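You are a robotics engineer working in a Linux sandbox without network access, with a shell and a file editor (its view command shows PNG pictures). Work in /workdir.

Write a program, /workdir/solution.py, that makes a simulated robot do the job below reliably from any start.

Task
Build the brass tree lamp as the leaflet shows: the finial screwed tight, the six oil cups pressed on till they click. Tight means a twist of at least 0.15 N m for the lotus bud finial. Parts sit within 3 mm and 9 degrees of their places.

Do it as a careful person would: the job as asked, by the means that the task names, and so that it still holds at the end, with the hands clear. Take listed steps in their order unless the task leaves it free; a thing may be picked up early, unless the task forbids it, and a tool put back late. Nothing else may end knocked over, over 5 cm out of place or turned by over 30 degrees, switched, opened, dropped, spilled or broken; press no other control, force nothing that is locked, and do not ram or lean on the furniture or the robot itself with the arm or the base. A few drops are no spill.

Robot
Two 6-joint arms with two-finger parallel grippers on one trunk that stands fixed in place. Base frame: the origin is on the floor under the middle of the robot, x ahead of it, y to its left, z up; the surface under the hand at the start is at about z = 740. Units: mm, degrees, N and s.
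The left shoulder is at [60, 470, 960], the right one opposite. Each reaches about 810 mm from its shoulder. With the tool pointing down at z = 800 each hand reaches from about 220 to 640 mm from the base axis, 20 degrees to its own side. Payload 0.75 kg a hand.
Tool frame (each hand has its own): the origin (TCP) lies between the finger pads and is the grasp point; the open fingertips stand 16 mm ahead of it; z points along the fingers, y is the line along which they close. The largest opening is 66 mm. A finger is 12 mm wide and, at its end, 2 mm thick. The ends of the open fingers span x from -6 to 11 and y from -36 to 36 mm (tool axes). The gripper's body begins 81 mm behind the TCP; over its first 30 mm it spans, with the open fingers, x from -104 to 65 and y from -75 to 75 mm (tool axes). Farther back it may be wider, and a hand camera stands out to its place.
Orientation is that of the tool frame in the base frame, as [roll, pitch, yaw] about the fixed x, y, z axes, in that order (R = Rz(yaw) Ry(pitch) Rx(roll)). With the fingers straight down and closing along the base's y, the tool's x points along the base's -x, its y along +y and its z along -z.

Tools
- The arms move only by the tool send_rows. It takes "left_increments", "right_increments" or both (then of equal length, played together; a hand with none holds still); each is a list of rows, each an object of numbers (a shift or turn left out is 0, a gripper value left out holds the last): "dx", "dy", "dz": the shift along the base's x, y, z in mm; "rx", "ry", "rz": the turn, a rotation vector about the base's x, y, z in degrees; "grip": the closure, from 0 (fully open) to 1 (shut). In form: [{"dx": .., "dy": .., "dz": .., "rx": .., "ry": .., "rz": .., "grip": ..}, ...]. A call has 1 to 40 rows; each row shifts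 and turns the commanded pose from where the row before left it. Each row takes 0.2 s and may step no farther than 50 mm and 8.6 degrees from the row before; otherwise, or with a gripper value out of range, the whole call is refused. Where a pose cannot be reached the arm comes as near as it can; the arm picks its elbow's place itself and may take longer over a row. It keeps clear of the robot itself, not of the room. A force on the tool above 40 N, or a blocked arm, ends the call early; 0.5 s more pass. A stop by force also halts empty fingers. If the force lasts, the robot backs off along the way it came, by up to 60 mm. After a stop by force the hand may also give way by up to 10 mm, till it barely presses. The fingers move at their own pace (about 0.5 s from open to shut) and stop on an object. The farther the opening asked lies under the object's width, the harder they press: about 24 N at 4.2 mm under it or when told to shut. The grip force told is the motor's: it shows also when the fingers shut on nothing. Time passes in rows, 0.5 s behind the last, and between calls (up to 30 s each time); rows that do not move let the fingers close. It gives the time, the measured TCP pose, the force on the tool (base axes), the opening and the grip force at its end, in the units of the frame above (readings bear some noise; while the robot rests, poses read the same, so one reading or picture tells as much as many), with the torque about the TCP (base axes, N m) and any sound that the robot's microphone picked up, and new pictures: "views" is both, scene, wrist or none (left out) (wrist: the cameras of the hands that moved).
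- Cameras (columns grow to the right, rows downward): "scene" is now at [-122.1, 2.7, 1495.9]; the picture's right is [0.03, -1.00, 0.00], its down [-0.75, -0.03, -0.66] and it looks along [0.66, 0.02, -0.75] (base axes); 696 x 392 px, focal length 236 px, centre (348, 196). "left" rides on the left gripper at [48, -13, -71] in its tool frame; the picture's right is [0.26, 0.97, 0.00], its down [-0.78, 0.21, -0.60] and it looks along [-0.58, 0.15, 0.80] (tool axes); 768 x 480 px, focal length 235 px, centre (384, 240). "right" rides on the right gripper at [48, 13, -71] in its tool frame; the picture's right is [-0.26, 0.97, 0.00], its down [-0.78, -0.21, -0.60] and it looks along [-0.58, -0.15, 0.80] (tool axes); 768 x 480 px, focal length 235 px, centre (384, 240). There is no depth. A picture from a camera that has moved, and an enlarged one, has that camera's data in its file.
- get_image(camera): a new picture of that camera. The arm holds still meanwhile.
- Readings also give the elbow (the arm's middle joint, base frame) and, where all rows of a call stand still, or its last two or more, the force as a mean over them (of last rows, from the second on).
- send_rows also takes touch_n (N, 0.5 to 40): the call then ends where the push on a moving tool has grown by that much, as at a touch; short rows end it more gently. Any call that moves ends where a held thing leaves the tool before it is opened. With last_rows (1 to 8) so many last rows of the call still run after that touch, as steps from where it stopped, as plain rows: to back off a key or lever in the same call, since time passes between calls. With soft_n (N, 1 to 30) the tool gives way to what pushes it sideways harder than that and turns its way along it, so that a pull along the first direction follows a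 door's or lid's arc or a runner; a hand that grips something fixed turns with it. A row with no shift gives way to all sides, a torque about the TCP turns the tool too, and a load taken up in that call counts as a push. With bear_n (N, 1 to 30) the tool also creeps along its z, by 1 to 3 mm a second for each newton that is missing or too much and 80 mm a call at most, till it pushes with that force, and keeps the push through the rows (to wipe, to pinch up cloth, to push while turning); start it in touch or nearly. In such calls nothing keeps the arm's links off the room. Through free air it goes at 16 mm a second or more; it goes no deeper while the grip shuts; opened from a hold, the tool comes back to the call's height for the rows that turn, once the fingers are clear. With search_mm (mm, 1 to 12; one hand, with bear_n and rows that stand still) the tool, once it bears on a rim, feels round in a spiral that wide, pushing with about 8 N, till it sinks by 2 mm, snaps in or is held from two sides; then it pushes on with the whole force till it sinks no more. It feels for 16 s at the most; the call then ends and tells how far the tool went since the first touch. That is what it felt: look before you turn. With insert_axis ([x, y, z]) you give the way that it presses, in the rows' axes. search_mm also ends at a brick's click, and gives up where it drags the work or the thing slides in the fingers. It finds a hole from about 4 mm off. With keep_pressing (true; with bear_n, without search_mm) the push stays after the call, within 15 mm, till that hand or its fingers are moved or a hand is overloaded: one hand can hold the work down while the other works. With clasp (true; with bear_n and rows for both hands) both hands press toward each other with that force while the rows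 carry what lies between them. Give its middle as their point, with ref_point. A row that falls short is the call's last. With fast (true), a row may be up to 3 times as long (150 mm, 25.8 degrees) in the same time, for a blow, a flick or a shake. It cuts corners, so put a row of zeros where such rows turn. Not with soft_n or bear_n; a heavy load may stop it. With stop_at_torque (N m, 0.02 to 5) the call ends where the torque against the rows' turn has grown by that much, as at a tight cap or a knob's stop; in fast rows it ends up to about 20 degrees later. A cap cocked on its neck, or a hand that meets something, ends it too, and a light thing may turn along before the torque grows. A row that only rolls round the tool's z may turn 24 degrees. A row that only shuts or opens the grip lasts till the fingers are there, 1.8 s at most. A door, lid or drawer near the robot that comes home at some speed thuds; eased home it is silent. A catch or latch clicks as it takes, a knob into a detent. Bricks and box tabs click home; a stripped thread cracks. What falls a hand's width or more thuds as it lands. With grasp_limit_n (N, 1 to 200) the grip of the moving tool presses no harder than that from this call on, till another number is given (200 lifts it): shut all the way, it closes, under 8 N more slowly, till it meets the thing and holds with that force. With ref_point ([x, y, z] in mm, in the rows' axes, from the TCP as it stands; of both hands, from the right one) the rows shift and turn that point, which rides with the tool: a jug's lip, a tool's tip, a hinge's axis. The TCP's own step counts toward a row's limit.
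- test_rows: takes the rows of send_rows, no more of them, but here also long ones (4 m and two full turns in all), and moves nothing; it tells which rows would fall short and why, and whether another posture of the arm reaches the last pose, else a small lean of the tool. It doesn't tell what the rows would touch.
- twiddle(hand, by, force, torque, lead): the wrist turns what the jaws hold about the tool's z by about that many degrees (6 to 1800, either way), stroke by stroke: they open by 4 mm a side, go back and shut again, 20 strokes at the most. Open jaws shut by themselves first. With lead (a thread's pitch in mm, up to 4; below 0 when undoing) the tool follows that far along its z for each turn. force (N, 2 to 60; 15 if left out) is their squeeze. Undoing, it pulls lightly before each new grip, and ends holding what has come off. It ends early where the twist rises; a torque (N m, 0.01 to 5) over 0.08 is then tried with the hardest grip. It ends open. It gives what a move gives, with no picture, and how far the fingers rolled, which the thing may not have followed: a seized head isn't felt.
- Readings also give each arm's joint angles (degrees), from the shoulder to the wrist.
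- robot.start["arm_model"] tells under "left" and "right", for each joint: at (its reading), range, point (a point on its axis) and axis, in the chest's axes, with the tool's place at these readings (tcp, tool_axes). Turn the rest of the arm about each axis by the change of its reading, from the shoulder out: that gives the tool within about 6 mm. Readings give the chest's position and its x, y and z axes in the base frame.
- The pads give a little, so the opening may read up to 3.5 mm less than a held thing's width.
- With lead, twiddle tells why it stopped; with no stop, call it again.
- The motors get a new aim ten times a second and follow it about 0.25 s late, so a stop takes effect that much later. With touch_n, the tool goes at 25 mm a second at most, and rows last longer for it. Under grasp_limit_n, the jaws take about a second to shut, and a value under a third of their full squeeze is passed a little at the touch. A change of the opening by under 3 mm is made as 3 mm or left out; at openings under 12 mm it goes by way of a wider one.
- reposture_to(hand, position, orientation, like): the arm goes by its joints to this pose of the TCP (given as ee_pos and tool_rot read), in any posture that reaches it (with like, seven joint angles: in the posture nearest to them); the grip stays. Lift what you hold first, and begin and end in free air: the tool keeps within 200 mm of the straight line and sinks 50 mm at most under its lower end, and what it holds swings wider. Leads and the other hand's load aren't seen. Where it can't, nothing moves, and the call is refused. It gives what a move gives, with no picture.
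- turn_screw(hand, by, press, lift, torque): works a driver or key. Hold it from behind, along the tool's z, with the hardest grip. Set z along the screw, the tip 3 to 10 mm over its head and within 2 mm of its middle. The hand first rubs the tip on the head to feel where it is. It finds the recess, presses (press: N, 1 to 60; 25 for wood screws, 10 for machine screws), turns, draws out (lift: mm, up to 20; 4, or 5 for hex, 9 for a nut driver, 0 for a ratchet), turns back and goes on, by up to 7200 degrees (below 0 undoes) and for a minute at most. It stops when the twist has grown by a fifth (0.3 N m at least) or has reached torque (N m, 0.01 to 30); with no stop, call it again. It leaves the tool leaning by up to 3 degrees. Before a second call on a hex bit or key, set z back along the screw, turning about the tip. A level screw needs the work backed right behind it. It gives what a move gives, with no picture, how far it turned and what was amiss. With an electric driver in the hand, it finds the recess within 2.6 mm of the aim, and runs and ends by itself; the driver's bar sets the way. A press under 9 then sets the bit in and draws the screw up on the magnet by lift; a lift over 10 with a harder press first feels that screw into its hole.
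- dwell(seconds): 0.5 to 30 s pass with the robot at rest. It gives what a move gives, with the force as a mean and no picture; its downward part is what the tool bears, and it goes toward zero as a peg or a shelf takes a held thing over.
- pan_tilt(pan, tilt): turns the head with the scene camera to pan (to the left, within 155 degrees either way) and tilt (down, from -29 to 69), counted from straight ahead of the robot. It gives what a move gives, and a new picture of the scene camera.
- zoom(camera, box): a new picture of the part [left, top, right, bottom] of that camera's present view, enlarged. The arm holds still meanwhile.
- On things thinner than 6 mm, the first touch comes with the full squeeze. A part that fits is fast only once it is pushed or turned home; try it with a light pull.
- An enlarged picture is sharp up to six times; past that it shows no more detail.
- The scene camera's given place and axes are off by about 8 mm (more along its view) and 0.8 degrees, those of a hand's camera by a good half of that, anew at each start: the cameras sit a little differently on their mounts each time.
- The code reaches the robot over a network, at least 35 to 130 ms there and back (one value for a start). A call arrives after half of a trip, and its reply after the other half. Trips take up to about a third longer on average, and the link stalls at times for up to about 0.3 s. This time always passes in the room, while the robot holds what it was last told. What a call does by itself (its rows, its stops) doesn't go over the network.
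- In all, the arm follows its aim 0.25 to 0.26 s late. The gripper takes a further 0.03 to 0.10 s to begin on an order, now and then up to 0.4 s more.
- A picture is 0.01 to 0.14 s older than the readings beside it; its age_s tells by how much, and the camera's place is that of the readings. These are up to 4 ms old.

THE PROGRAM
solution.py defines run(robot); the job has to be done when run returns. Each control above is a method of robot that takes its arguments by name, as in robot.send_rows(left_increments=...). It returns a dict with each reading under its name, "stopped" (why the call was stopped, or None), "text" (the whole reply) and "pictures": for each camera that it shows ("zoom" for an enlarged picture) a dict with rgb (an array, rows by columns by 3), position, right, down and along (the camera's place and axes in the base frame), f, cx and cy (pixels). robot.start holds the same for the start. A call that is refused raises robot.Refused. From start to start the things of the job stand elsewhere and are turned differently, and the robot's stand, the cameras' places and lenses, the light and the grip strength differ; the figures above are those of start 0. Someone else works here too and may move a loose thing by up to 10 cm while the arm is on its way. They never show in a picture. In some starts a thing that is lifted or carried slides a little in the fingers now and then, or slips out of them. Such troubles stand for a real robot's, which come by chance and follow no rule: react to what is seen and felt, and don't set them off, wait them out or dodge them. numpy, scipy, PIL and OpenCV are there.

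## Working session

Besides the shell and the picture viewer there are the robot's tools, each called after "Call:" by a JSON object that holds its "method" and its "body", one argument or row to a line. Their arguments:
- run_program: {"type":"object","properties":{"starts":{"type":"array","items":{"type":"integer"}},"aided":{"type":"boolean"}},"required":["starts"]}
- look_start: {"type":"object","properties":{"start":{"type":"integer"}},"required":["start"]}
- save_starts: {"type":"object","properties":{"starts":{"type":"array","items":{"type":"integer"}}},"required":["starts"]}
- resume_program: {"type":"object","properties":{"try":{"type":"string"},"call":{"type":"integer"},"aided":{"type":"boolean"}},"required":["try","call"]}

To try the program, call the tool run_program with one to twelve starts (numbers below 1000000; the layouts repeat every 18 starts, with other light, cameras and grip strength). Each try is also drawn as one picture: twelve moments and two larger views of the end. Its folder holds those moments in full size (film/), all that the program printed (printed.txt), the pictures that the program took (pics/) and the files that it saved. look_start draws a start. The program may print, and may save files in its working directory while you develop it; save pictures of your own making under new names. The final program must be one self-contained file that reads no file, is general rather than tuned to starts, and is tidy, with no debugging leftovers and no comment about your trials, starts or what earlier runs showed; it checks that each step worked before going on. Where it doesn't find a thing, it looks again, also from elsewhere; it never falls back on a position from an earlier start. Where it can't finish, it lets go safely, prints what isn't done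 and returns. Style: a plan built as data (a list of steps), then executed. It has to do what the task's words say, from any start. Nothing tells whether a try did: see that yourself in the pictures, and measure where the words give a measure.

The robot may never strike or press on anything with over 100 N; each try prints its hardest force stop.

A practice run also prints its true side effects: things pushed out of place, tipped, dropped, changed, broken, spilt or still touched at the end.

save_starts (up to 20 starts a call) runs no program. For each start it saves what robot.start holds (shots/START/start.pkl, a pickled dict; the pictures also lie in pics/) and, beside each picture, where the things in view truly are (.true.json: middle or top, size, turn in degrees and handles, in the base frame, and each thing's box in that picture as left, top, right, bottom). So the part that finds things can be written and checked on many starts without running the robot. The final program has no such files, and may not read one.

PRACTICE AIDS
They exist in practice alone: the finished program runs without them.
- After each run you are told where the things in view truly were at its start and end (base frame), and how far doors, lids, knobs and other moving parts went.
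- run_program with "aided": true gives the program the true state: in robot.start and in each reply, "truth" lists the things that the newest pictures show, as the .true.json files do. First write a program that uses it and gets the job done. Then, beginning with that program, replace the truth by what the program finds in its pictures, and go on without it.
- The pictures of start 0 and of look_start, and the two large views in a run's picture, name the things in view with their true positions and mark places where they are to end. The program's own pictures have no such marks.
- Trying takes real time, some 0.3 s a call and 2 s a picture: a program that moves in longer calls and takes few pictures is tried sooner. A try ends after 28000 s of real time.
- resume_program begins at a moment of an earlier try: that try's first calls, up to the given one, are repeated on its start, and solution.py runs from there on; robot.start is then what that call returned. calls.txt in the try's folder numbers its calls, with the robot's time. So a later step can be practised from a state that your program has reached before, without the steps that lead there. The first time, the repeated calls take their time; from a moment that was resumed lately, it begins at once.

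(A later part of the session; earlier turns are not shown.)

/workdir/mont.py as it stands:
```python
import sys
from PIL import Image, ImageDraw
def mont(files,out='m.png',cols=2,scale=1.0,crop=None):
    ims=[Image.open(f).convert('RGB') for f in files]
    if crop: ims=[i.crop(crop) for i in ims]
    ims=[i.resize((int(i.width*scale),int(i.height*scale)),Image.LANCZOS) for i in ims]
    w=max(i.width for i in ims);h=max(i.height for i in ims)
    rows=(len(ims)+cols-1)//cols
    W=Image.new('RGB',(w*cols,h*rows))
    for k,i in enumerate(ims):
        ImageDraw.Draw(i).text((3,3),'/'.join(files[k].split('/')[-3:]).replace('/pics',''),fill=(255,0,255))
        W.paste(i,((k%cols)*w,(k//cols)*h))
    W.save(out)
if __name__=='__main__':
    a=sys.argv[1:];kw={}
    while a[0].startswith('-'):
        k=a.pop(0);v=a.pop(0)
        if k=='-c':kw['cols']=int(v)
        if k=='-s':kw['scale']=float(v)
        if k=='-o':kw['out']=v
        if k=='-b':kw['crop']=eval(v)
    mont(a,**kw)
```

View /workdir/m.png

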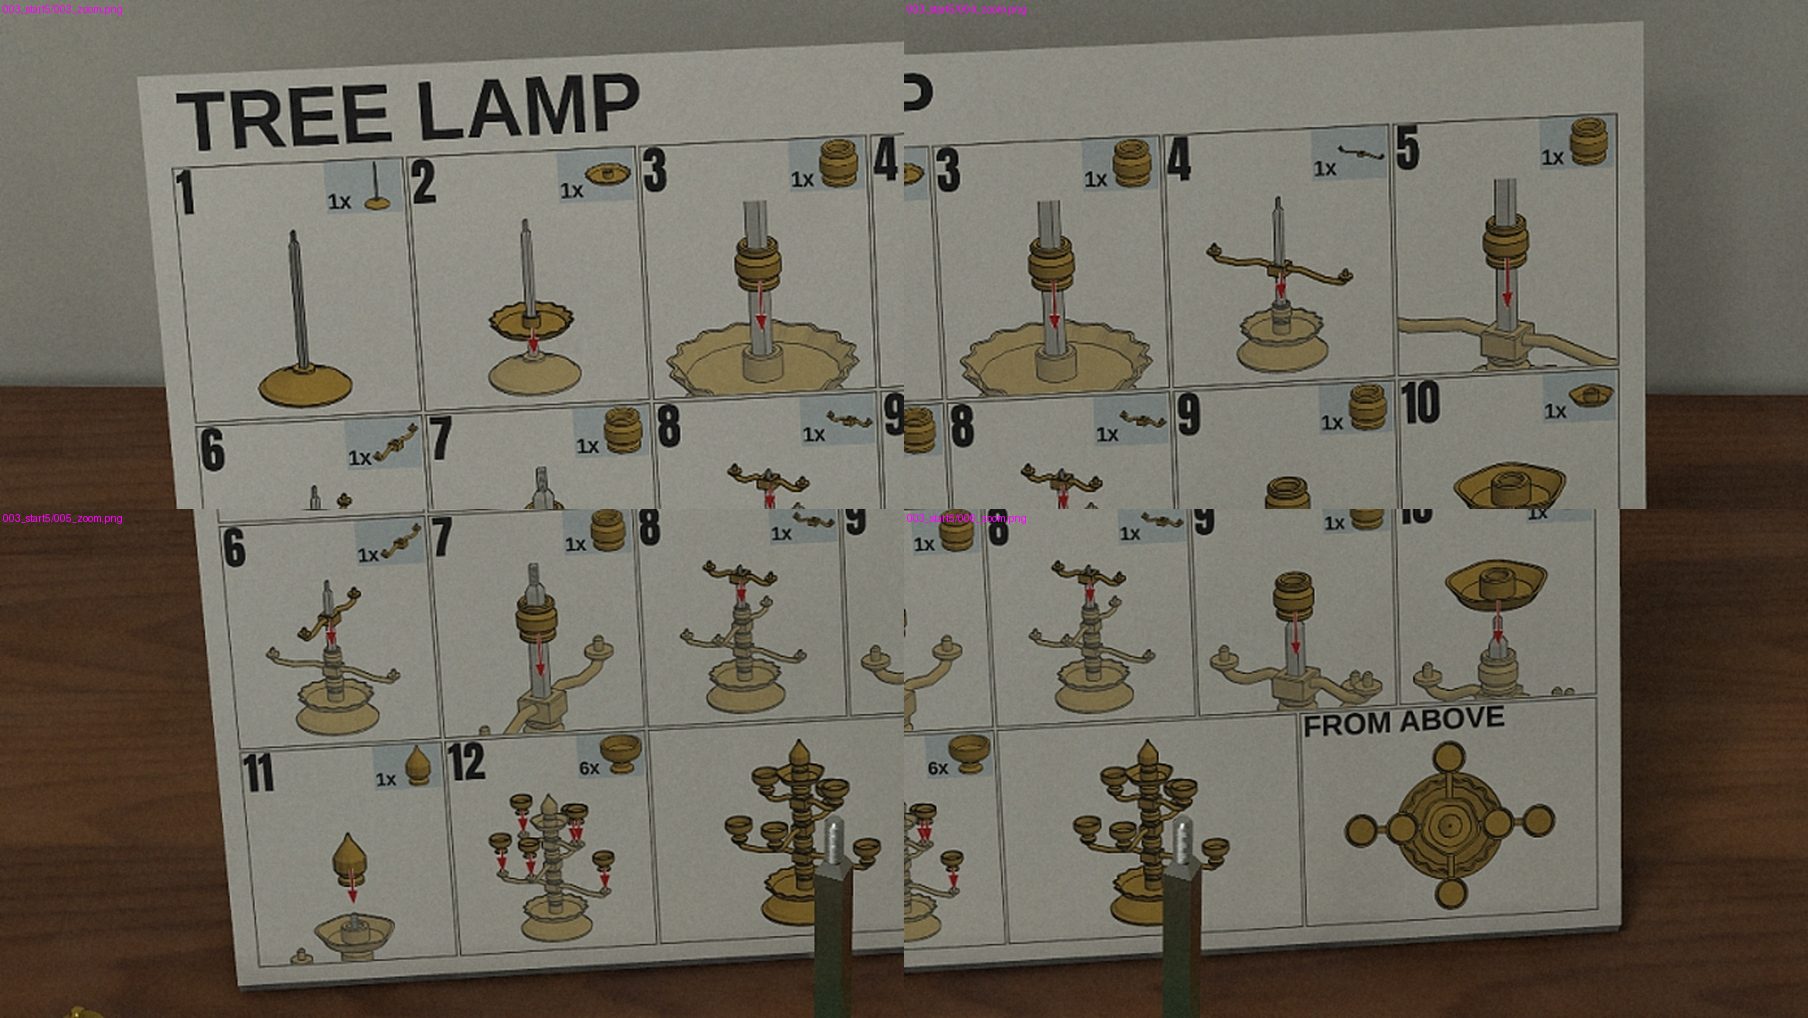

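View /workdir/m2.png

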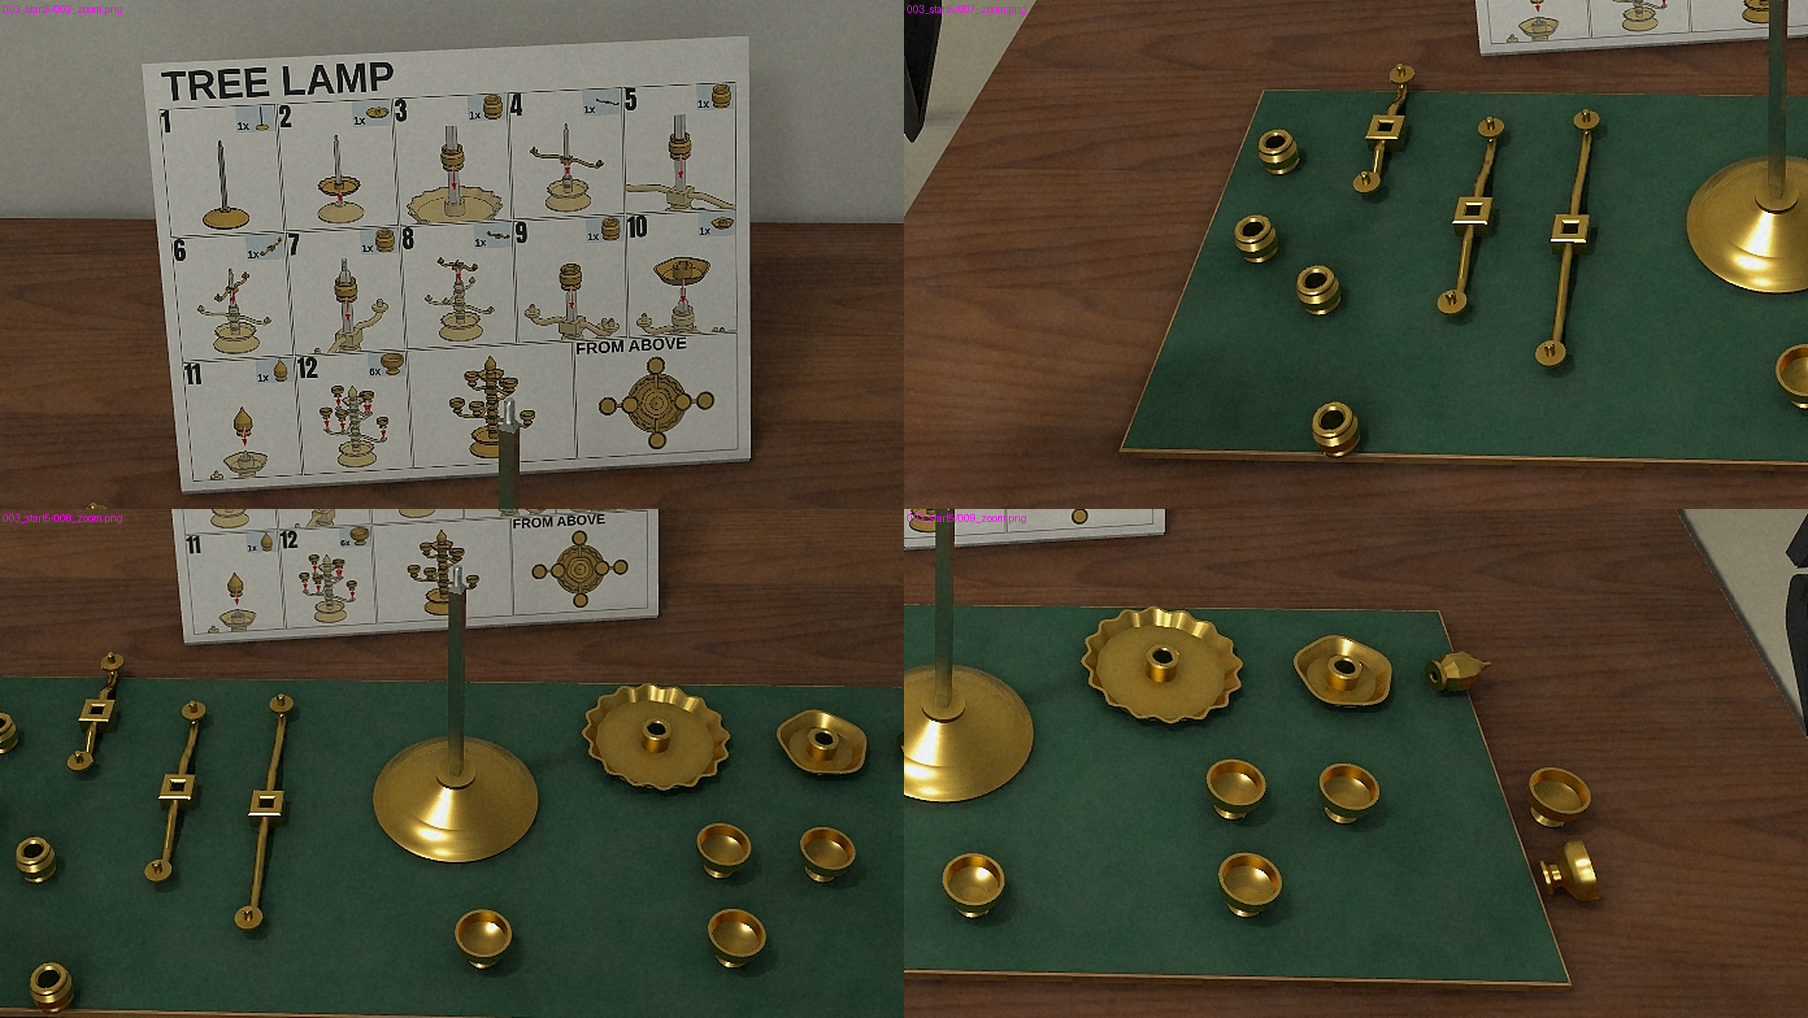

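```bash
cd /workdir; cat > solution.py <<'E'
import numpy as np, pickle, time, os
from scipy.spatial.transform import Rotation as Rot
def pose(r,h): return np.array(r[h+'_ee_pos']), Rot.from_euler('xyz',r[h+'_tool_rot'],degrees=True)
def run(robot):
    print(os.getcwd(), os.path.exists('/workdir/mont.py'), os.cpu_count())
    r=robot.start
    def go(rows,h='left',**k):
        nonlocal r
        p0,R0=pose(r,h); t=time.time(); t0=r['time_s']
        r=robot.send_rows(**{h+'_increments':rows},**k)
        p,R=pose(r,h)
        print(len(rows),rows[0],'->',np.round(p-p0,1),np.round((R*R0.inv()).as_rotvec(degrees=True),1),r[h+'_force'],r[h+'_joint angles'],round(r['time_s']-t0,1),round(time.time()-t,2),r['stopped'])
    go([dict(dx=0)]);go([dict(dx=0)]*5)
    for i in range(6): go([dict(dx=1)])
    for i in range(6): go([dict(dx=-1)])
    for i in range(5): go([dict(dy=1)])
    for i in range(6): go([dict(dy=-1)])
    for i in range(5): go([dict(dz=1)])
    for i in range(6): go([dict(dz=-1)])
    go([dict(dy=30)]*5);go([dict(dx=0)]*5);go([dict(dx=0)]*5)
    go([dict(dy=-30)]*5);go([dict(dx=0)]*5)
    go([dict(dz=10)]*5);go([dict(dx=0)]*5)
    go([dict(dz=-10)]*5);go([dict(dx=0)]*5)
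    for i in range(3): go([dict(rz=1)])
    for i in range(3): go([dict(ry=-1)])
    go([dict(ry=-5)]*8);go([dict(dx=0)]*40)
    print(r['text'])
    print(robot.test_rows(left_increments=[dict(dx=300,dy=-300)]))
E
```

```text
(no output)
```

Call:
{"method": "run_program", "body": {
  "starts": [5]
}}

```text
start 5: the program ran to its end; ended at 57 s after 54 calls; force stops 0; side effects: none; picture: runs/004_start5/film.png
truly, at the start (base frame, mm): tree lamp foot middle [529.0, 3.0, 864.0], turned -111.0 degrees; brass drip plate middle [590.0, -155.0, 758.0], turned -90.0 degrees; brass spacer bead middle [579.0, 367.0, 762.0], turned 76.0 degrees; long cross arm middle [510.0, 145.0, 761.0], turned 0.0 degrees; brass spacer bead middle [454.0, 306.0, 762.0], turned -139.0 degrees; middle cross arm middle [525.0, 215.0, 761.0], turned 0.0 degrees; brass spacer bead middle [497.0, 360.0, 762.0], turned -101.0 degrees; short cross arm middle [605.0, 294.0, 761.0], turned 179.0 degrees; brass spacer bead middle [349.0, 269.0, 762.0], turned 77.0 degrees; brass top bowl middle [584.0, -285.0, 757.0], turned 18.0 degrees; lotus bud finial middle [584.0, -368.0, 762.0], turned -72.0 degrees; brass oil cup middle [416.0, -393.0, 755.0], turned 0.0 degrees; brass oil cup middle [466.0, -262.0, 762.0], turned 42.0 degrees; brass oil cup middle [473.0, -402.0, 754.0], turned -101.0 degrees; brass oil cup middle [468.0, -189.0, 762.0], turned -30.0 degrees; brass oil cup middle [389.0, -17.0, 762.0], turned -154.0 degrees
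truly, at the end (base frame, mm): tree lamp foot middle [529.0, 3.0, 864.0], turned -111.0 degrees; brass drip plate middle [590.0, -155.0, 758.0], turned -90.0 degrees; brass spacer bead middle [579.0, 367.0, 762.0], turned 76.0 degrees; long cross arm middle [510.0, 145.0, 761.0], turned 0.0 degrees; brass spacer bead middle [454.0, 306.0, 762.0], turned -139.0 degrees; middle cross arm middle [525.0, 215.0, 761.0], turned 0.0 degrees; brass spacer bead middle [497.0, 360.0, 762.0], turned -101.0 degrees; short cross arm middle [605.0, 294.0, 761.0], turned 179.0 degrees; brass spacer bead middle [349.0, 269.0, 762.0], turned 77.0 degrees; brass top bowl middle [584.0, -285.0, 757.0], turned 18.0 degrees; lotus bud finial middle [584.0, -368.0, 762.0], turned -72.0 degrees; brass oil cup middle [416.0, -393.0, 755.0], turned 0.0 degrees; brass oil cup middle [466.0, -262.0, 762.0], turned 42.0 degrees; brass oil cup middle [473.0, -402.0, 754.0], turned -101.0 degrees; brass oil cup middle [468.0, -189.0, 762.0], turned -30.0 degrees; brass oil cup middle [389.0, -17.0, 762.0], turned -154.0 degrees
.8, 2.0, -1.6] [42.0, 12.8, 0.0, 74.5, 0.1, 93.0, 41.9] 1.5 1.03 None
5 {'dz': -10} -> [  0.3  -0.4 -43.7] [-0.3 -0.4  0.1] [-0.8, -0.3, 0.7] [42.0, 12.9, 0.0, 82.8, 0.1, 84.2, 41.9] 1.6 1.49 None
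5 {'dx': 0} -> [-0.2 -0.1 -0.8] [0. 0. 0.] [0.6, -0.5, 1.3] [42.0, 12.9, 0.0, 82.9, 0.1, 84.1, 41.9] 1.5 1.06 None
1 {'rz': 1} -> [ 0.4 -0.1 -0.6] [-0.1 -0.   0.9] [1.3, -0.8, 2.3] [42.0, 12.9, 0.0, 83.1, 0.1, 83.9, 42.8] 0.8 0.69 None
1 {'rz': 1} -> [-0.1  0.  -0.2] [ 0.2 -0.2  1. ] [-1.0, 1.5, -1.1] [42.1, 12.9, 0.0, 83.1, -0.2, 83.9, 44.0] 0.7 0.72 None
1 {'rz': 1} -> [-0.8 -0.7  0. ] [-0.1  0.3  0.7] [-1.8, 1.9, -0.7] [42.1, 12.9, 0.0, 83.1, 0.1, 83.9, 44.7] 0.8 0.54 None
1 {'ry': -1} -> [ 1.3  0.8 -3.9] [ 0.2 -0.6  0.5] [1.2, -0.9, 1.5] [42.2, 12.9, 0.0, 83.8, -0.5, 83.0, 45.3] 0.8 0.94 None
1 {'ry': -1} -> [ 0.7 -0.7 -1.7] [ 0.4 -0.8  0. ] [2.4, -1.8, 0.6] [42.6, 12.9, 0.0, 84.1, -1.3, 82.3, 45.8] 0.9 0.55 None
1 {'ry': -1} -> [-1.1 -0.3 -3.9] [ 0.3 -0.4  0. ] [2.7, -2.4, 1.4] [43.0, 12.9, 0.0, 84.9, -1.8, 81.6, 46.3] 0.7 0.72 None
8 {'ry': -5} -> [-0.1  0.  -1.9] [  0.6 -40.2  -0.9] [1.8, -3.9, -0.5] [57.8, 0.7, 0.0, 111.6, -45.8, 53.3, 84.0] 2.2 1.56 None
40 {'dx': 0} -> [-0.3  0.5  0.4] [ 0.1 -0.3 -0.3] [1.2, -1.6, -0.5] [57.9, 0.5, 0.0, 112.0, -46.3, 53.2, 84.1] 8.5 4.37 None
time_s: 57.4
left_ee_pos: [374.6, 185.9, 997.1]
left_tool_rot: [-179.3, 42.3, -177.6]
left_force: [1.2, -1.6, -0.5]
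left_mean force: [1.64, -2.5, -0.09]
left_ft_torque: [0.01, 0.01, 0.0]
left_gripper_width: 66.0
left_gripper_force: 0.1
left_joint angles: [57.9, 0.5, 0.0, 112.0, -46.3, 53.2, 84.1]
left_elbow: [93.0, 417.9, 1260.0]
right_ee_pos: [323.8, -143.3, 1014.3]
right_tool_rot: [-179.7, -0.2, -179.8]
right_force: [0.2, 0.8, 0.5]
right_mean force: [0.03, 0.04, -0.1]
right_ft_torque: [0.0, -0.04, -0.01]
right_gripper_width: 66.0
right_gripper_force: 0.0
right_joint angles: [51.1, 12.3, 0.0, 82.7, 0.0, 85.3, 50.9]
right_elbow: [136.8, -375.0, 1239.8]
left joints allow a turn about the tool's z of: [260.0, -90.0]
chest position: [-0.2, -0.0, 960.0]
chest axes: [[1.0, 0.0, 0.0], [0.0, 1.0, 0.0], [0.0, 0.0, 1.0]]
head pan, tilt: [1.4, 43.6]
{'stopped': None, 'text': 'left hand would fall short: row 1 (row 1: the arm is stretched; short by 183.0 mm and 0.0 degrees; no clear posture reaches the last pose from here)', 'left hand would fall short': 'row 1 (row 1: the arm is stretched; short by 183.0 mm and 0.0 degrees; no clear posture reaches the last pose from here)', 'pictures': {}}
```

```bash
cd /workdir; head -52 runs/004_start5/printed.txt
```

```text
/workdir/runs/004_start5 True 2
1 {'dx': 0} -> [0. 0. 0.] [0. 0. 0.] [0.0, -0.3, 0.4] [42.0, 13.3, 0.0, 83.3, 0.0, 84.0, 41.9] 0.8 0.56 None
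5 {'dx': 0} -> [ 0.1 -0.1  0. ] [0. 0. 0.] [0.4, -1.5, 0.1] [42.0, 13.3, 0.0, 83.3, 0.0, 84.0, 41.9] 1.5 1.0 None
1 {'dx': 1} -> [0. 0. 0.] [0. 0. 0.] [-0.1, -0.6, 1.2] [42.0, 13.3, 0.0, 83.3, 0.0, 84.0, 41.9] 0.8 0.64 None
1 {'dx': 1} -> [0.2 0.1 0. ] [0. 0. 0.] [-1.7, 1.8, -0.7] [42.0, 13.3, 0.0, 83.3, 0.0, 84.0, 41.9] 0.7 0.53 None
1 {'dx': 1} -> [0.8 1.  0. ] [0. 0. 0.] [-0.9, 0.9, 0.3] [41.8, 13.3, 0.0, 83.3, 0.0, 84.0, 41.8] 0.8 0.6 None
1 {'dx': 1} -> [ 1.  -0.1  0.7] [-0.1 -0.1  0. ] [-1.8, 1.9, -1.8] [41.7, 13.3, 0.0, 83.1, 0.0, 84.0, 41.6] 0.7 0.65 None
1 {'dx': 1} -> [ 1.5 -0.2  1.8] [-0.2 -0.2  0. ] [-3.0, 3.1, -1.7] [41.6, 13.4, 0.0, 82.7, 0.0, 84.0, 41.5] 1.0 1.19 None
1 {'dx': 1} -> [ 0.6 -0.2 -0.3] [0. 0. 0.] [-2.7, 2.6, -0.9] [41.6, 13.5, 0.0, 82.6, 0.0, 84.1, 41.5] 0.7 0.68 None
1 {'dx': -1} -> [0.1 0.  0.2] [0. 0. 0.] [-3.6, 2.7, -0.6] [41.6, 13.5, 0.0, 82.5, 0.0, 84.2, 41.5] 0.8 0.77 None
1 {'dx': -1} -> [ 0.  -0.1  0.1] [0. 0. 0.] [-1.9, 2.3, -1.3] [41.6, 13.5, 0.0, 82.5, 0.0, 84.2, 41.5] 0.7 0.84 None
1 {'dx': -1} -> [ 0.   0.  -0.1] [0. 0. 0.] [0.5, -0.4, 1.0] [41.6, 13.5, 0.0, 82.5, 0.0, 84.2, 41.5] 0.8 0.59 None
1 {'dx': -1} -> [ 0.   0.1 -0.1] [ 0.1 -0.  -0. ] [1.7, -0.3, 0.2] [41.6, 13.5, 0.0, 82.5, 0.0, 84.2, 41.5] 0.7 0.59 None
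1 {'dx': -1} -> [-0.8  0.4 -0.9] [ 0.1  0.2 -0. ] [1.4, -0.6, 0.9] [41.6, 13.5, 0.0, 82.7, 0.0, 84.2, 41.5] 0.8 0.68 None
1 {'dx': -1} -> [-1.4 -0.6 -1.2] [ 0.1  0.1 -0. ] [2.0, -1.9, 1.1] [41.8, 13.5, 0.0, 82.9, 0.0, 84.2, 41.7] 0.7 0.97 None
1 {'dy': 1} -> [-0.3  0.2 -0.3] [ 0.1  0.1 -0. ] [2.8, -1.9, 0.4] [41.8, 13.5, 0.0, 83.0, 0.0, 84.2, 41.7] 0.8 0.58 None
1 {'dy': 1} -> [-0.8  0.8 -1.5] [ 0.1  0.2 -0. ] [2.1, -1.3, 0.6] [41.8, 13.5, 0.0, 83.3, 0.0, 84.2, 41.7] 0.7 0.73 None
1 {'dy': 1} -> [-0.1  0.1 -0.2] [ 0.1  0.  -0. ] [1.8, -1.0, 0.8] [41.8, 13.5, 0.0, 83.3, 0.0, 84.2, 41.7] 0.8 0.72 None
1 {'dy': 1} -> [-0.8  1.  -2. ] [ 0.1  0.2 -0. ] [1.6, -1.8, 1.2] [41.7, 13.5, 0.0, 83.7, 0.0, 84.1, 41.7] 0.7 0.69 None
1 {'dy': 1} -> [ 0.7  1.1 -0.4] [ 0.1  0.1 -0. ] [2.3, -2.2, 0.9] [41.6, 13.5, 0.0, 83.8, 0.0, 84.0, 41.5] 0.8 0.58 None
1 {'dy': -1} -> [-0.3  0.3 -0.4] [0. 0. 0.] [2.5, -3.0, 0.0] [41.6, 13.5, 0.0, 83.9, 0.0, 84.0, 41.5] 0.7 0.59 None
1 {'dy': -1} -> [0. 0. 0.] [0. 0. 0.] [1.2, -1.1, 1.0] [41.6, 13.5, 0.0, 83.9, 0.0, 84.0, 41.5] 0.8 1.14 None
1 {'dy': -1} -> [ 0.  -0.1  0. ] [0. 0. 0.] [0.6, 0.1, 0.3] [41.6, 13.5, 0.0, 83.9, 0.0, 84.0, 41.5] 0.7 0.58 None
1 {'dy': -1} -> [-0.4 -0.6  0. ] [0. 0. 0.] [0.2, 1.1, -0.3] [41.7, 13.5, 0.0, 83.9, 0.0, 84.0, 41.6] 0.8 0.55 None
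1 {'dy': -1} -> [-0.4 -1.   0.9] [-0.1 -0.1  0. ] [-1.8, 1.6, -0.9] [41.8, 13.5, 0.0, 83.8, 0.0, 84.0, 41.7] 0.8 0.55 None
1 {'dy': -1} -> [ 0.2 -1.7  1.6] [-0.2 -0.3  0. ] [-2.6, 2.3, -0.8] [41.9, 13.5, 0.0, 83.5, 0.0, 84.0, 41.9] 0.7 0.66 None
1 {'dz': 1} -> [ 0.1 -0.4  0.7] [0. 0. 0.] [-1.6, 1.1, -1.7] [41.9, 13.5, 0.0, 83.3, 0.0, 84.1, 41.9] 0.8 0.68 None
1 {'dz': 1} -> [ 0.7 -0.1  1.7] [-0.1 -0.   0. ] [-2.0, 1.9, -1.4] [42.0, 13.5, 0.0, 83.0, 0.0, 84.4, 41.9] 0.7 0.61 None
1 {'dz': 1} -> [-0.4 -0.2  1.1] [0. 0. 0.] [-1.6, 1.8, -1.5] [42.0, 13.5, 0.0, 82.8, 0.0, 84.5, 41.9] 0.8 1.05 None
1 {'dz': 1} -> [-0.3  0.3  0.2] [ 0.1  0.  -0. ] [-1.6, 1.9, -0.9] [42.0, 13.5, 0.0, 82.8, 0.0, 84.7, 41.9] 0.7 0.56 None
1 {'dz': 1} -> [ 0.3 -0.2  1.3] [-0.   0.  -0.1] [-1.9, 3.1, -1.1] [42.0, 13.5, 0.0, 82.5, 0.0, 85.0, 41.9] 0.8 0.54 None
1 {'dz': -1} -> [ 0.1 -0.1  0.2] [0. 0. 0.] [-1.7, 0.7, -0.9] [42.0, 13.5, 0.0, 82.5, 0.0, 85.0, 41.9] 0.7 0.5 None
1 {'dz': -1} -> [0. 0. 0.] [0. 0. 0.] [1.2, -1.6, 1.0] [42.0, 13.5, 0.0, 82.5, 0.0, 85.0, 41.9] 0.8 0.55 None
1 {'dz': -1} -> [ 0.2 -0.4  0.2] [-0.1 -0.1  0.1] [1.0, -1.5, 1.0] [42.0, 13.5, 0.0, 82.5, 0.0, 84.8, 41.9] 0.7 0.51 None
1 {'dz': -1} -> [ 0.3 -0.3 -0.5] [-0.1 -0.1  0. ] [2.5, -1.3, 2.3] [42.0, 13.5, 0.0, 82.6, 0.0, 84.6, 41.9] 0.8 0.64 None
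1 {'dz': -1} -> [-0.5  0.3 -1.8] [ 0.1  0.1 -0. ] [1.8, -1.3, 1.7] [42.0, 13.5, 0.0, 82.9, 0.0, 84.4, 41.9] 0.7 0.95 None
1 {'dz': -1} -> [ 0.4 -0.4 -0.4] [-0.1 -0.1  0. ] [1.5, -1.3, 0.5] [42.0, 13.5, 0.0, 82.9, 0.0, 84.2, 41.9] 0.8 0.71 None
5 {'dy': 30} -> [  0.4 146.5  -4.4] [ 0.1  1.  -0.1] [4.2, -1.2, 0.9] [23.5, -0.8, 0.0, 102.4, 0.1, 79.9, 23.3] 1.5 1.37 None
5 {'dx': 0} -> [ 0.1  1.3 -0.7] [ 0.  -0.   0.1] [3.6, -2.0, 0.6] [23.3, -0.8, 0.0, 102.6, 0.1, 79.7, 23.2] 1.6 1.24 None
5 {'dx': 0} -> [-0.1  0.2  0. ] [0. 0. 0.] [3.2, -1.2, 0.4] [23.3, -0.9, 0.0, 102.7, 0.1, 79.7, 23.2] 1.5 1.0 None
5 {'dy': -30} -> [  -1.5 -144.9    6.1] [-0.4 -1.2  0. ] [-3.2, 2.9, -0.7] [41.8, 12.6, 0.0, 84.0, 0.1, 83.6, 41.7] 1.6 1.64 None
5 {'dx': 0} -> [ 0.2 -1.1  0.2] [-0.  -0.1 -0.1] [-3.1, 2.3, -2.0] [41.9, 12.8, 0.0, 83.6, 0.1, 83.7, 41.8] 1.5 1.1 None
5 {'dz': 10} -> [ 0.4 -0.9 46.7] [ 0.2  0.2 -0. ] [-3.9, 2.8, -1.4] [42.0, 12.8, 0.0, 74.7, 0.1, 92.9, 41.9] 1.6 0.95 None
5 {'dx': 0} -> [ 0.  -0.3  0.8] [-0.1  0.   0. ] [-1.8, 2.0, -1.6] [42.0, 12.8, 0.0, 74.5, 0.1, 93.0, 41.9] 1.5 1.03 None
5 {'dz': -10} -> [  0.3  -0.4 -43.7] [-0.3 -0.4  0.1] [-0.8, -0.3, 0.7] [42.0, 12.9, 0.0, 82.8, 0.1, 84.2, 41.9] 1.6 1.49 None
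5 {'dx': 0} -> [-0.2 -0.1 -0.8] [0. 0. 0.] [0.6, -0.5, 1.3] [42.0, 12.9, 0.0, 82.9, 0.1, 84.1, 41.9] 1.5 1.06 None
1 {'rz': 1} -> [ 0.4 -0.1 -0.6] [-0.1 -0.   0.9] [1.3, -0.8, 2.3] [42.0, 12.9, 0.0, 83.1, 0.1, 83.9, 42.8] 0.8 0.69 None
1 {'rz': 1} -> [-0.1  0.  -0.2] [ 0.2 -0.2  1. ] [-1.0, 1.5, -1.1] [42.1, 12.9, 0.0, 83.1, -0.2, 83.9, 44.0] 0.7 0.72 None
1 {'rz': 1} -> [-0.8 -0.7  0. ] [-0.1  0.3  0.7] [-1.8, 1.9, -0.7] [42.1, 12.9, 0.0, 83.1, 0.1, 83.9, 44.7] 0.8 0.54 None
1 {'ry': -1} -> [ 1.3  0.8 -3.9] [ 0.2 -0.6  0.5] [1.2, -0.9, 1.5] [42.2, 12.9, 0.0, 83.8, -0.5, 83.0, 45.3] 0.8 0.94 None
1 {'ry': -1} -> [ 0.7 -0.7 -1.7] [ 0.4 -0.8  0. ] [2.4, -1.8, 0.6] [42.6, 12.9, 0.0, 84.1, -1.3, 82.3, 45.8] 0.9 0.55 None
1 {'ry': -1} -> [-1.1 -0.3 -3.9] [ 0.3 -0.4  0. ] [2.7, -2.4, 1.4] [43.0, 12.9, 0.0, 84.9, -1.8, 81.6, 46.3] 0.7 0.72 None
```

```bash
mkdir -p /workdir/dev; cd /workdir; cat > dev/kin0.py <<'E'
import numpy as np, pickle, time
from scipy.spatial.transform import Rotation as Rot
rad=np.radians; deg=np.degrees
def Rx(a): c,s=np.cos(rad(a)),np.sin(rad(a)); return np.array([[1,0,0],[0,c,-s],[0,s,c]])
def Ry(a): c,s=np.cos(rad(a)),np.sin(rad(a)); return np.array([[c,0,s],[0,1,0],[-s,0,c]])
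def Rz(a): c,s=np.cos(rad(a)),np.sin(rad(a)); return np.array([[c,-s,0],[s,c,0],[0,0,1]])
def rv(R): return Rot.from_matrix(R).as_rotvec(degrees=True)
def RV(v): return Rot.from_rotvec(v,degrees=True).as_matrix()
def pose(r,h): return np.array(r[h+'_ee_pos']), Rot.from_euler('xyz',r[h+'_tool_rot'],degrees=True).as_matrix()
DOWN=np.diag([-1.,1,-1])
def tool(az,tilt,roll=0): return Rz(az)@Ry(-tilt)@DOWN@Rz(roll)
SH={'left':np.array([60,470,960.]),'right':np.array([60,-470,960.])}
SG={'left':np.array([-1,1,1,-1,1,-1.]),'right':np.ones(6)}
E2T=np.array([[0,0,1],[0,1,0],[-1,0,0.]])
L3=199.8
def fk(h,q,full=False):
    a=np.array(q)*SG[h]
    R1=Rz(a[0]);R2=R1@Ry(a[1]);e=SH[h]+R2@[60,0,300];R3=R2@Ry(a[2]-90);w=e+R3[:,0]*300
    R4=R3@Rx(a[3]);R5=R4@Ry(a[4]);R6=R5@Rx(a[5]);p=w+R6[:,0]*L3
    if full: return p,R6@E2T,[SH[h],SH[h],e,w,w,w],np.array([R1[:,2],R1[:,1],R1[:,1],R3[:,0],R4[:,1],R5[:,0]])*SG[h][:,None]
    return p,R6@E2T
def ik(h,p,R,q0=None):
    R6=R@E2T.T;w=p-R6[:,0]*L3-SH[h]
    a1=deg(np.arctan2(w[1],w[0]));r=np.hypot(w[0],w[1]);d=np.hypot(r,w[2]);L1=np.hypot(60,300)
    c=(L1**2+d*d-300**2)/(2*L1*d)
    if abs(c)>1: return None
    up=np.arctan2(w[2],r)+np.arccos(c)
    a2=90-deg(up)-deg(np.arctan2(60,300))
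    er,ez=L1*np.cos(up),L1*np.sin(up)
    a3=-deg(np.arctan2(w[2]-ez,r-er))+90-a2
    M=(Rz(a1)@Ry(a2+a3-90)).T@R6
    a5=deg(np.arccos(np.clip(M[0,0],-1,1)));a4=deg(np.arctan2(M[1,0],-M[2,0]));a6=deg(np.arctan2(M[0,1],M[0,2]))
    w180=lambda x:(x+180)%360-180
    S=[np.array([a1,a2,a3,a4,a5,a6])*SG[h],np.array([a1,a2,a3,w180(a4+180),-a5,w180(a6+180)])*SG[h]]
    if q0 is None: return S[0]
    return min(S,key=lambda s:np.abs(s-q0).sum())
def joints(r,h): return np.delete(np.array(r[h+'_joint angles']),2)
class Dev:
    def __init__(s,robot):
        s.robot=robot;s.r=robot.start;s.log=[];s.cmd={h:pose(s.r,h) for h in SH};s.rec('start',{},s.r)
    def rec(s,name,kw,r):
        if 'left_ee_pos' in r: s.r=r
        s.log.append(dict(name=name,kw=kw,r=r,cmd=dict(s.cmd),read={k:v for k,v in s.r.items() if k not in('pictures','truth')}));return r
    def call(s,name,**kw): return s.rec(name,kw,getattr(s.robot,name)(**kw))
    def save(s): pickle.dump(s.log,open('log.pkl','wb'))
    def rows(s,h,p,R,n):
        p0,R0=s.cmd[h];d=(p-p0)/n;w=rv(R@R0.T)/n
        return [dict(dx=d[0],dy=d[1],dz=d[2],rx=w[0],ry=w[1],rz=w[2]) for _ in range(n)]
    def move(s,T,step=35,turn=8,rest=1,grip=None,**kw):
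        n=1
        for h,(p,R) in T.items():
            p0,R0=s.cmd[h];n=max(n,int(np.ceil(np.linalg.norm(np.array(p)-p0)/step)),int(np.ceil(np.linalg.norm(rv(R@R0.T))/turn)))
        a={}
        for h,(p,R) in T.items():
            a[h+'_increments']=s.rows(h,np.array(p,float),R,n)+[dict(dx=0)]*rest;s.cmd[h]=(np.array(p,float),R)
            if grip is not None: a[h+'_increments'][0]['grip']=grip
        r=s.call('send_rows',**a,**kw)
        if r['stopped']: print('STOP',r['stopped'])
        return r
    def grip(s,h,g,**kw): return s.call('send_rows',**{h+'_increments':[dict(grip=g)]},**kw)
    def zoom_at(s,cam,pic,P,half):
        v=np.array(P)-pic['position'];z=v@pic['along'];u=pic['cx']+pic['f']*(v@pic['right'])/z;w=pic['cy']+pic['f']*(v@pic['down'])/z
        H,W=pic['rgb'].shape[:2];hw=half;hh=half*H/W
        u=np.clip(u,hw,W-hw);w=np.clip(w,hh,H-hh)
        return s.call('zoom',camera=cam,box=[int(u-hw),int(w-hh),int(u+hw),int(w+hh)])
E
python3 - <<'E'
import sys;sys.path.insert(0,'/workdir/dev')
from kin0 import *
for i in range(0,18,4):
    d=pickle.load(open(f'/workdir/shots/{i}/start.pkl','rb'))
    for h in SH:
        q=np.delete(d['arm_model'][h]['at'],2);p,R=fk(h,q);p0,R0=pose(d,h)
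        c=d['pictures'][h]
        print(np.round(p-p0,2),np.round(rv(R@R0.T),2),np.round(ik(h,p0,R0,q)-q,2),np.round(R0.T@(c['position']-p0),1),np.round(R0.T@c['along'],3),np.round(R0.T@c['right'],3))
E
cat > solution.py <<'E'
import sys;sys.path.insert(0,'/workdir/dev')
from kin0 import *
def run(robot):
    D=Dev(robot);rng=np.random.default_rng(1)
    try:
        D.move({'left':([330,420,1050],tool(-30,0)),'right':([330,-420,1050],tool(30,0))},views='both')
        for k in range(26):
            T={}
            for h,sg in(('left',1),('right',-1)):
                while 1:
                    p=np.array([rng.uniform(280,520),sg*rng.uniform(170,450),rng.uniform(860,1020)])
                    az=deg(np.arctan2(*(p-SH[h])[1::-1]))+rng.uniform(-45,45);R=tool(az,rng.uniform(-10,50),rng.uniform(-25,25))
                    p0,R0=D.cmd[h];ok=True
                    for t in np.linspace(0,1,8):
                        q=ik(h,p0+(p-p0)*t,RV(rv(R@R0.T)*t)@R0)
                        if q is None or q[4]<15 or q[4]>115 or q[2]<30 or q[2]>165: ok=False
                    if ok:break
                T[h]=(p,R)
            D.move(T,views='wrist')
    finally: D.save()
E
```

```text
[ 0.39 -0.2  -0.13] [-0.03  0.04 -0.11] [ 0.04 -0.09  0.1  -0.05 -0.02  0.15] [ 47.3 -12.2 -71.3] [-0.577  0.151  0.803] [0.255 0.967 0.002]
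[ 0.23  0.09 -0.11] [-0.01  0.01  0.04] [ 0.02 -0.06  0.07 -0.   -0.03  0.06] [ 47.6  13.  -70.7] [-0.578 -0.154  0.802] [-0.256  0.967  0.002]
[ 0.16 -0.34 -0.08] [-0.02  0.09 -0.06] [ 0.04 -0.1   0.12 -0.08 -0.05  0.09] [ 47.7 -13.6 -71.3] [-0.575  0.152  0.804] [ 0.255  0.967 -0.001]
[ 0.07  0.38 -0.27] [0.03 0.08 0.04] [ 0.02 -0.08  0.06 -0.08  0.    0.04] [ 47.8  12.3 -70.4] [-0.576 -0.152  0.804] [-0.256  0.967 -0.001]
[ 0.24 -0.35 -0.32] [ 0.04  0.02 -0.12] [-0.   -0.15  0.18  0.01 -0.08  0.11] [ 47.9 -11.9 -71.3] [-0.577  0.153  0.802] [ 0.255  0.967 -0.001]
[ 0.11  0.09 -0.06] [0.02 0.06 0.05] [ 0.04 -0.04  0.05 -0.06 -0.03  0.08] [ 47.9  13.2 -70.4] [-0.576 -0.152  0.803] [-0.256  0.967 -0.001]
[ 0.06 -0.61 -0.15] [ 0.01  0.07 -0.11] [-0.02 -0.18  0.27 -0.05 -0.14  0.09] [ 47.6 -12.1 -71.5] [-0.576  0.153  0.803] [0.256 0.967 0.   ]
[ 0.21  0.03 -0.08] [ 0.03  0.02 -0.02] [ 0.04 -0.03  0.02 -0.04  0.02  0.01] [ 48.   13.  -70.4] [-0.577 -0.153  0.802] [-0.257  0.967 -0.   ]
[ 0.22 -0.55 -0.14] [ 0.    0.07 -0.04] [ 0.   -0.16  0.22 -0.06 -0.11  0.05] [ 48.2 -12.2 -71.4] [-0.576  0.153  0.803] [ 0.255  0.967 -0.001]
[0.14 0.39 0.03] [-0.01  0.09  0.02] [ 0.01 -0.12  0.16 -0.07 -0.1   0.02] [ 48.2  13.4 -70.7] [-0.575 -0.153  0.803] [-0.258  0.966 -0.   ]
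```

Call:
{"method": "run_program", "body": {
  "starts": [5,1],
  "aided": true
}}

```text
start 5: the program ran to its end; ended at 66 s after 27 calls; force stops 0; side effects: none; picture: runs/005_start5/film.png
truly, at the start (base frame, mm): tree lamp foot middle [529.0, 3.0, 864.0], turned -111.0 degrees; brass drip plate middle [590.0, -155.0, 758.0], turned -90.0 degrees; brass spacer bead middle [579.0, 367.0, 762.0], turned 76.0 degrees; long cross arm middle [510.0, 145.0, 761.0], turned 0.0 degrees; brass spacer bead middle [454.0, 306.0, 762.0], turned -139.0 degrees; middle cross arm middle [525.0, 215.0, 761.0], turned 0.0 degrees; brass spacer bead middle [497.0, 360.0, 762.0], turned -101.0 degrees; short cross arm middle [605.0, 294.0, 761.0], turned 179.0 degrees; brass spacer bead middle [349.0, 269.0, 762.0], turned 77.0 degrees; brass top bowl middle [584.0, -285.0, 757.0], turned 18.0 degrees; lotus bud finial middle [584.0, -368.0, 762.0], turned -72.0 degrees; brass oil cup middle [416.0, -393.0, 755.0], turned 0.0 degrees; brass oil cup middle [466.0, -262.0, 762.0], turned 42.0 degrees; brass oil cup middle [473.0, -402.0, 754.0], turned -101.0 degrees; brass oil cup middle [468.0, -189.0, 762.0], turned -30.0 degrees; brass oil cup middle [389.0, -17.0, 762.0], turned -154.0 degrees
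truly, at the end (base frame, mm): tree lamp foot middle [529.0, 3.0, 864.0], turned -111.0 degrees; brass drip plate middle [590.0, -155.0, 758.0], turned -90.0 degrees; brass spacer bead middle [579.0, 367.0, 762.0], turned 76.0 degrees; long cross arm middle [510.0, 145.0, 761.0], turned 0.0 degrees; brass spacer bead middle [454.0, 306.0, 762.0], turned -139.0 degrees; middle cross arm middle [525.0, 215.0, 761.0], turned 0.0 degrees; brass spacer bead middle [497.0, 360.0, 762.0], turned -101.0 degrees; short cross arm middle [605.0, 294.0, 761.0], turned 179.0 degrees; brass spacer bead middle [349.0, 269.0, 762.0], turned 77.0 degrees; brass top bowl middle [584.0, -285.0, 757.0], turned 18.0 degrees; lotus bud finial middle [584.0, -368.0, 762.0], turned -72.0 degrees; brass oil cup middle [416.0, -393.0, 755.0], turned 0.0 degrees; brass oil cup middle [466.0, -262.0, 762.0], turned 42.0 degrees; brass oil cup middle [473.0, -402.0, 754.0], turned -101.0 degrees; brass oil cup middle [468.0, -189.0, 762.0], turned -30.0 degrees; brass oil cup middle [389.0, -17.0, 762.0], turned -154.0 degrees

start 1: the program ran to its end; ended at 67 s after 27 calls; force stops 0; side effects: none; picture: runs/005_start1/film.png
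truly, at the start (base frame, mm): tree lamp foot middle [518.0, 42.0, 864.0], turned -91.0 degrees; brass drip plate middle [574.0, -129.0, 758.0], turned -91.0 degrees; brass spacer bead middle [622.0, 380.0, 762.0], turned 164.0 degrees; long cross arm middle [500.0, 173.0, 761.0], turned -1.0 degrees; brass spacer bead middle [345.0, 118.0, 762.0], turned -172.0 degrees; middle cross arm middle [517.0, 242.0, 761.0], turned -1.0 degrees; brass spacer bead middle [470.0, 424.0, 762.0], turned -157.0 degrees; short cross arm middle [553.0, 311.0, 761.0], turned -1.0 degrees; brass spacer bead middle [377.0, 479.0, 753.0], turned 72.0 degrees; brass top bowl middle [393.0, -331.0, 757.0], turned -101.0 degrees; lotus bud finial middle [328.0, -134.0, 762.0], turned 69.0 degrees; brass oil cup middle [592.0, -338.0, 762.0], turned -172.0 degrees; brass oil cup middle [383.0, 19.0, 762.0], turned 147.0 degrees; brass oil cup middle [533.0, -263.0, 762.0], turned 156.0 degrees; brass oil cup middle [456.0, -232.0, 762.0], turned 151.0 degrees; brass oil cup middle [448.0, -88.0, 762.0], turned 73.0 degrees
truly, at the end (base frame, mm): tree lamp foot middle [518.0, 42.0, 864.0], turned -91.0 degrees; brass drip plate middle [574.0, -129.0, 758.0], turned -91.0 degrees; brass spacer bead middle [622.0, 380.0, 762.0], turned 164.0 degrees; long cross arm middle [500.0, 173.0, 761.0], turned -1.0 degrees; brass spacer bead middle [345.0, 118.0, 762.0], turned -172.0 degrees; middle cross arm middle [517.0, 242.0, 761.0], turned -1.0 degrees; brass spacer bead middle [470.0, 424.0, 762.0], turned -157.0 degrees; short cross arm middle [553.0, 311.0, 761.0], turned -1.0 degrees; brass spacer bead middle [377.0, 479.0, 753.0], turned 72.0 degrees; brass top bowl middle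 [393.0, -331.0, 757.0], turned -101.0 degrees; lotus bud finial middle [328.0, -134.0, 762.0], turned 69.0 degrees; brass oil cup middle [592.0, -338.0, 762.0], turned -172.0 degrees; brass oil cup middle [383.0, 19.0, 762.0], turned 147.0 degrees; brass oil cup middle [533.0, -263.0, 762.0], turned 156.0 degrees; brass oil cup middle [456.0, -232.0, 762.0], turned 151.0 degrees; brass oil cup middle [448.0, -88.0, 762.0], turned 73.0 degrees
```

```bash
cd /workdir; ls -l --time-style=full-iso runs/005_start*/{solution.py,log.pkl,film.png}; python3 mont.py -c 3 -s 0.8 runs/005_start5/pics/00[1-4]_left.png runs/005_start5/pics/00[1-5]_right.png; python3 -c "
import pickle
L=pickle.load(open('runs/005_start5/log.pkl','rb'))
print(L[3]['r']['truth'])"
```

```text
-rw-r--r-- 1 agent agent  1342288 1970-01-01 00:00:00.000000000 +0000 runs/005_start1/film.png
-rw-r--r-- 1 agent agent 63808382 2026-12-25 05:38:03.127665091 +0000 runs/005_start1/log.pkl
-rw-r--r-- 1 agent agent      955 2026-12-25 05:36:34.189177080 +0000 runs/005_start1/solution.py
-rw-r--r-- 1 agent agent  1360876 1970-01-01 00:00:00.000000000 +0000 runs/005_start5/film.png
-rw-r--r-- 1 agent agent 63808050 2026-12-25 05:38:05.983665196 +0000 runs/005_start5/log.pkl
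-rw-r--r-- 1 agent agent      955 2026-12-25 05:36:33.201111189 +0000 runs/005_start5/solution.py
[{'name': 'tree lamp foot', 'centre': [529.0, 3.0, 864.0], 'size': [126.0, 126.0, 230.0], 'yaw': -111.0, 'tilt': 0, 'foot_top_z': [749.0, 979.0]}, {'name': 'brass drip plate', 'centre': [590.0, -155.0, 758.0], 'size': [112.0, 112.0, 18.0], 'yaw': -90.0, 'tilt': 0, 'foot_top_z': [749.0, 767.0]}, {'name': 'brass spacer bead', 'centre': [579.0, 367.0, 762.0], 'size': [27.0, 27.0, 26.0], 'yaw': 76.0, 'tilt': 0, 'foot_top_z': [749.0, 775.0]}, {'name': 'long cross arm', 'centre': [510.0, 145.0, 761.0], 'size': [227.0, 24.0, 25.0], 'yaw': 0.0, 'tilt': 0, 'foot_top_z': [749.0, 774.0]}, {'name': 'brass spacer bead', 'centre': [454.0, 306.0, 762.0], 'size': [27.0, 27.0, 26.0], 'yaw': -139.0, 'tilt': 0, 'foot_top_z': [749.0, 775.0]}, {'name': 'middle cross arm', 'centre': [525.0, 215.0, 761.0], 'size': [179.0, 24.0, 25.0], 'yaw': 0.0, 'tilt': 0, 'foot_top_z': [749.0, 774.0]}, {'name': 'brass spacer bead', 'centre': [497.0, 360.0, 762.0], 'size': [27.0, 27.0, 26.0], 'yaw': -101.0, 'tilt': 0, 'foot_top_z': [749.0, 775.0]}, {'name': 'short cross arm', 'centre': [605.0, 294.0, 761.0], 'size': [131.0, 24.0, 25.0], 'yaw': 179.0, 'tilt': 0, 'foot_top_z': [749.0, 774.0]}, {'name': 'brass spacer bead', 'centre': [349.0, 269.0, 762.0], 'size': [27.0, 27.0, 26.0], 'yaw': 77.0, 'tilt': 0, 'foot_top_z': [749.0, 775.0]}, {'name': 'brass top bowl', 'centre': [584.0, -285.0, 757.0], 'size': [68.0, 68.0, 16.0], 'yaw': 18.0, 'tilt': 0, 'foot_top_z': [749.0, 765.0]}, {'name': 'lotus bud finial', 'centre': [584.0, -368.0, 762.0], 'size': [27.0, 27.0, 46.0], 'yaw': -72.0, 'tilt': 90, 'foot_top_z': [749.0, 776.0]}, {'name': 'brass oil cup', 'centre': [416.0, -393.0, 755.0], 'size': [38.0, 36.0, 27.0], 'yaw':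 0.0, 'tilt': 68, 'foot_top_z': [733.0, 777.0]}, {'name': 'brass oil cup', 'centre': [466.0, -262.0, 762.0], 'size': [38.0, 36.0, 27.0], 'yaw': 42.0, 'tilt': 0, 'foot_top_z': [749.0, 776.0]}, {'name': 'brass oil cup', 'centre': [473.0, -402.0, 754.0], 'size': [38.0, 36.0, 27.0], 'yaw': -101.0, 'tilt': 0, 'foot_top_z': [740.0, 767.0]}, {'name': 'brass oil cup', 'centre': [468.0, -189.0, 762.0], 'size': [38.0, 36.0, 27.0], 'yaw': -30.0, 'tilt': 0, 'foot_top_z': [749.0, 776.0]}, {'name': 'brass oil cup', 'centre': [389.0, -17.0, 762.0], 'size': [38.0, 36.0, 27.0], 'yaw': -154.0, 'tilt': 0, 'foot_top_z': [749.0, 776.0]}]
```

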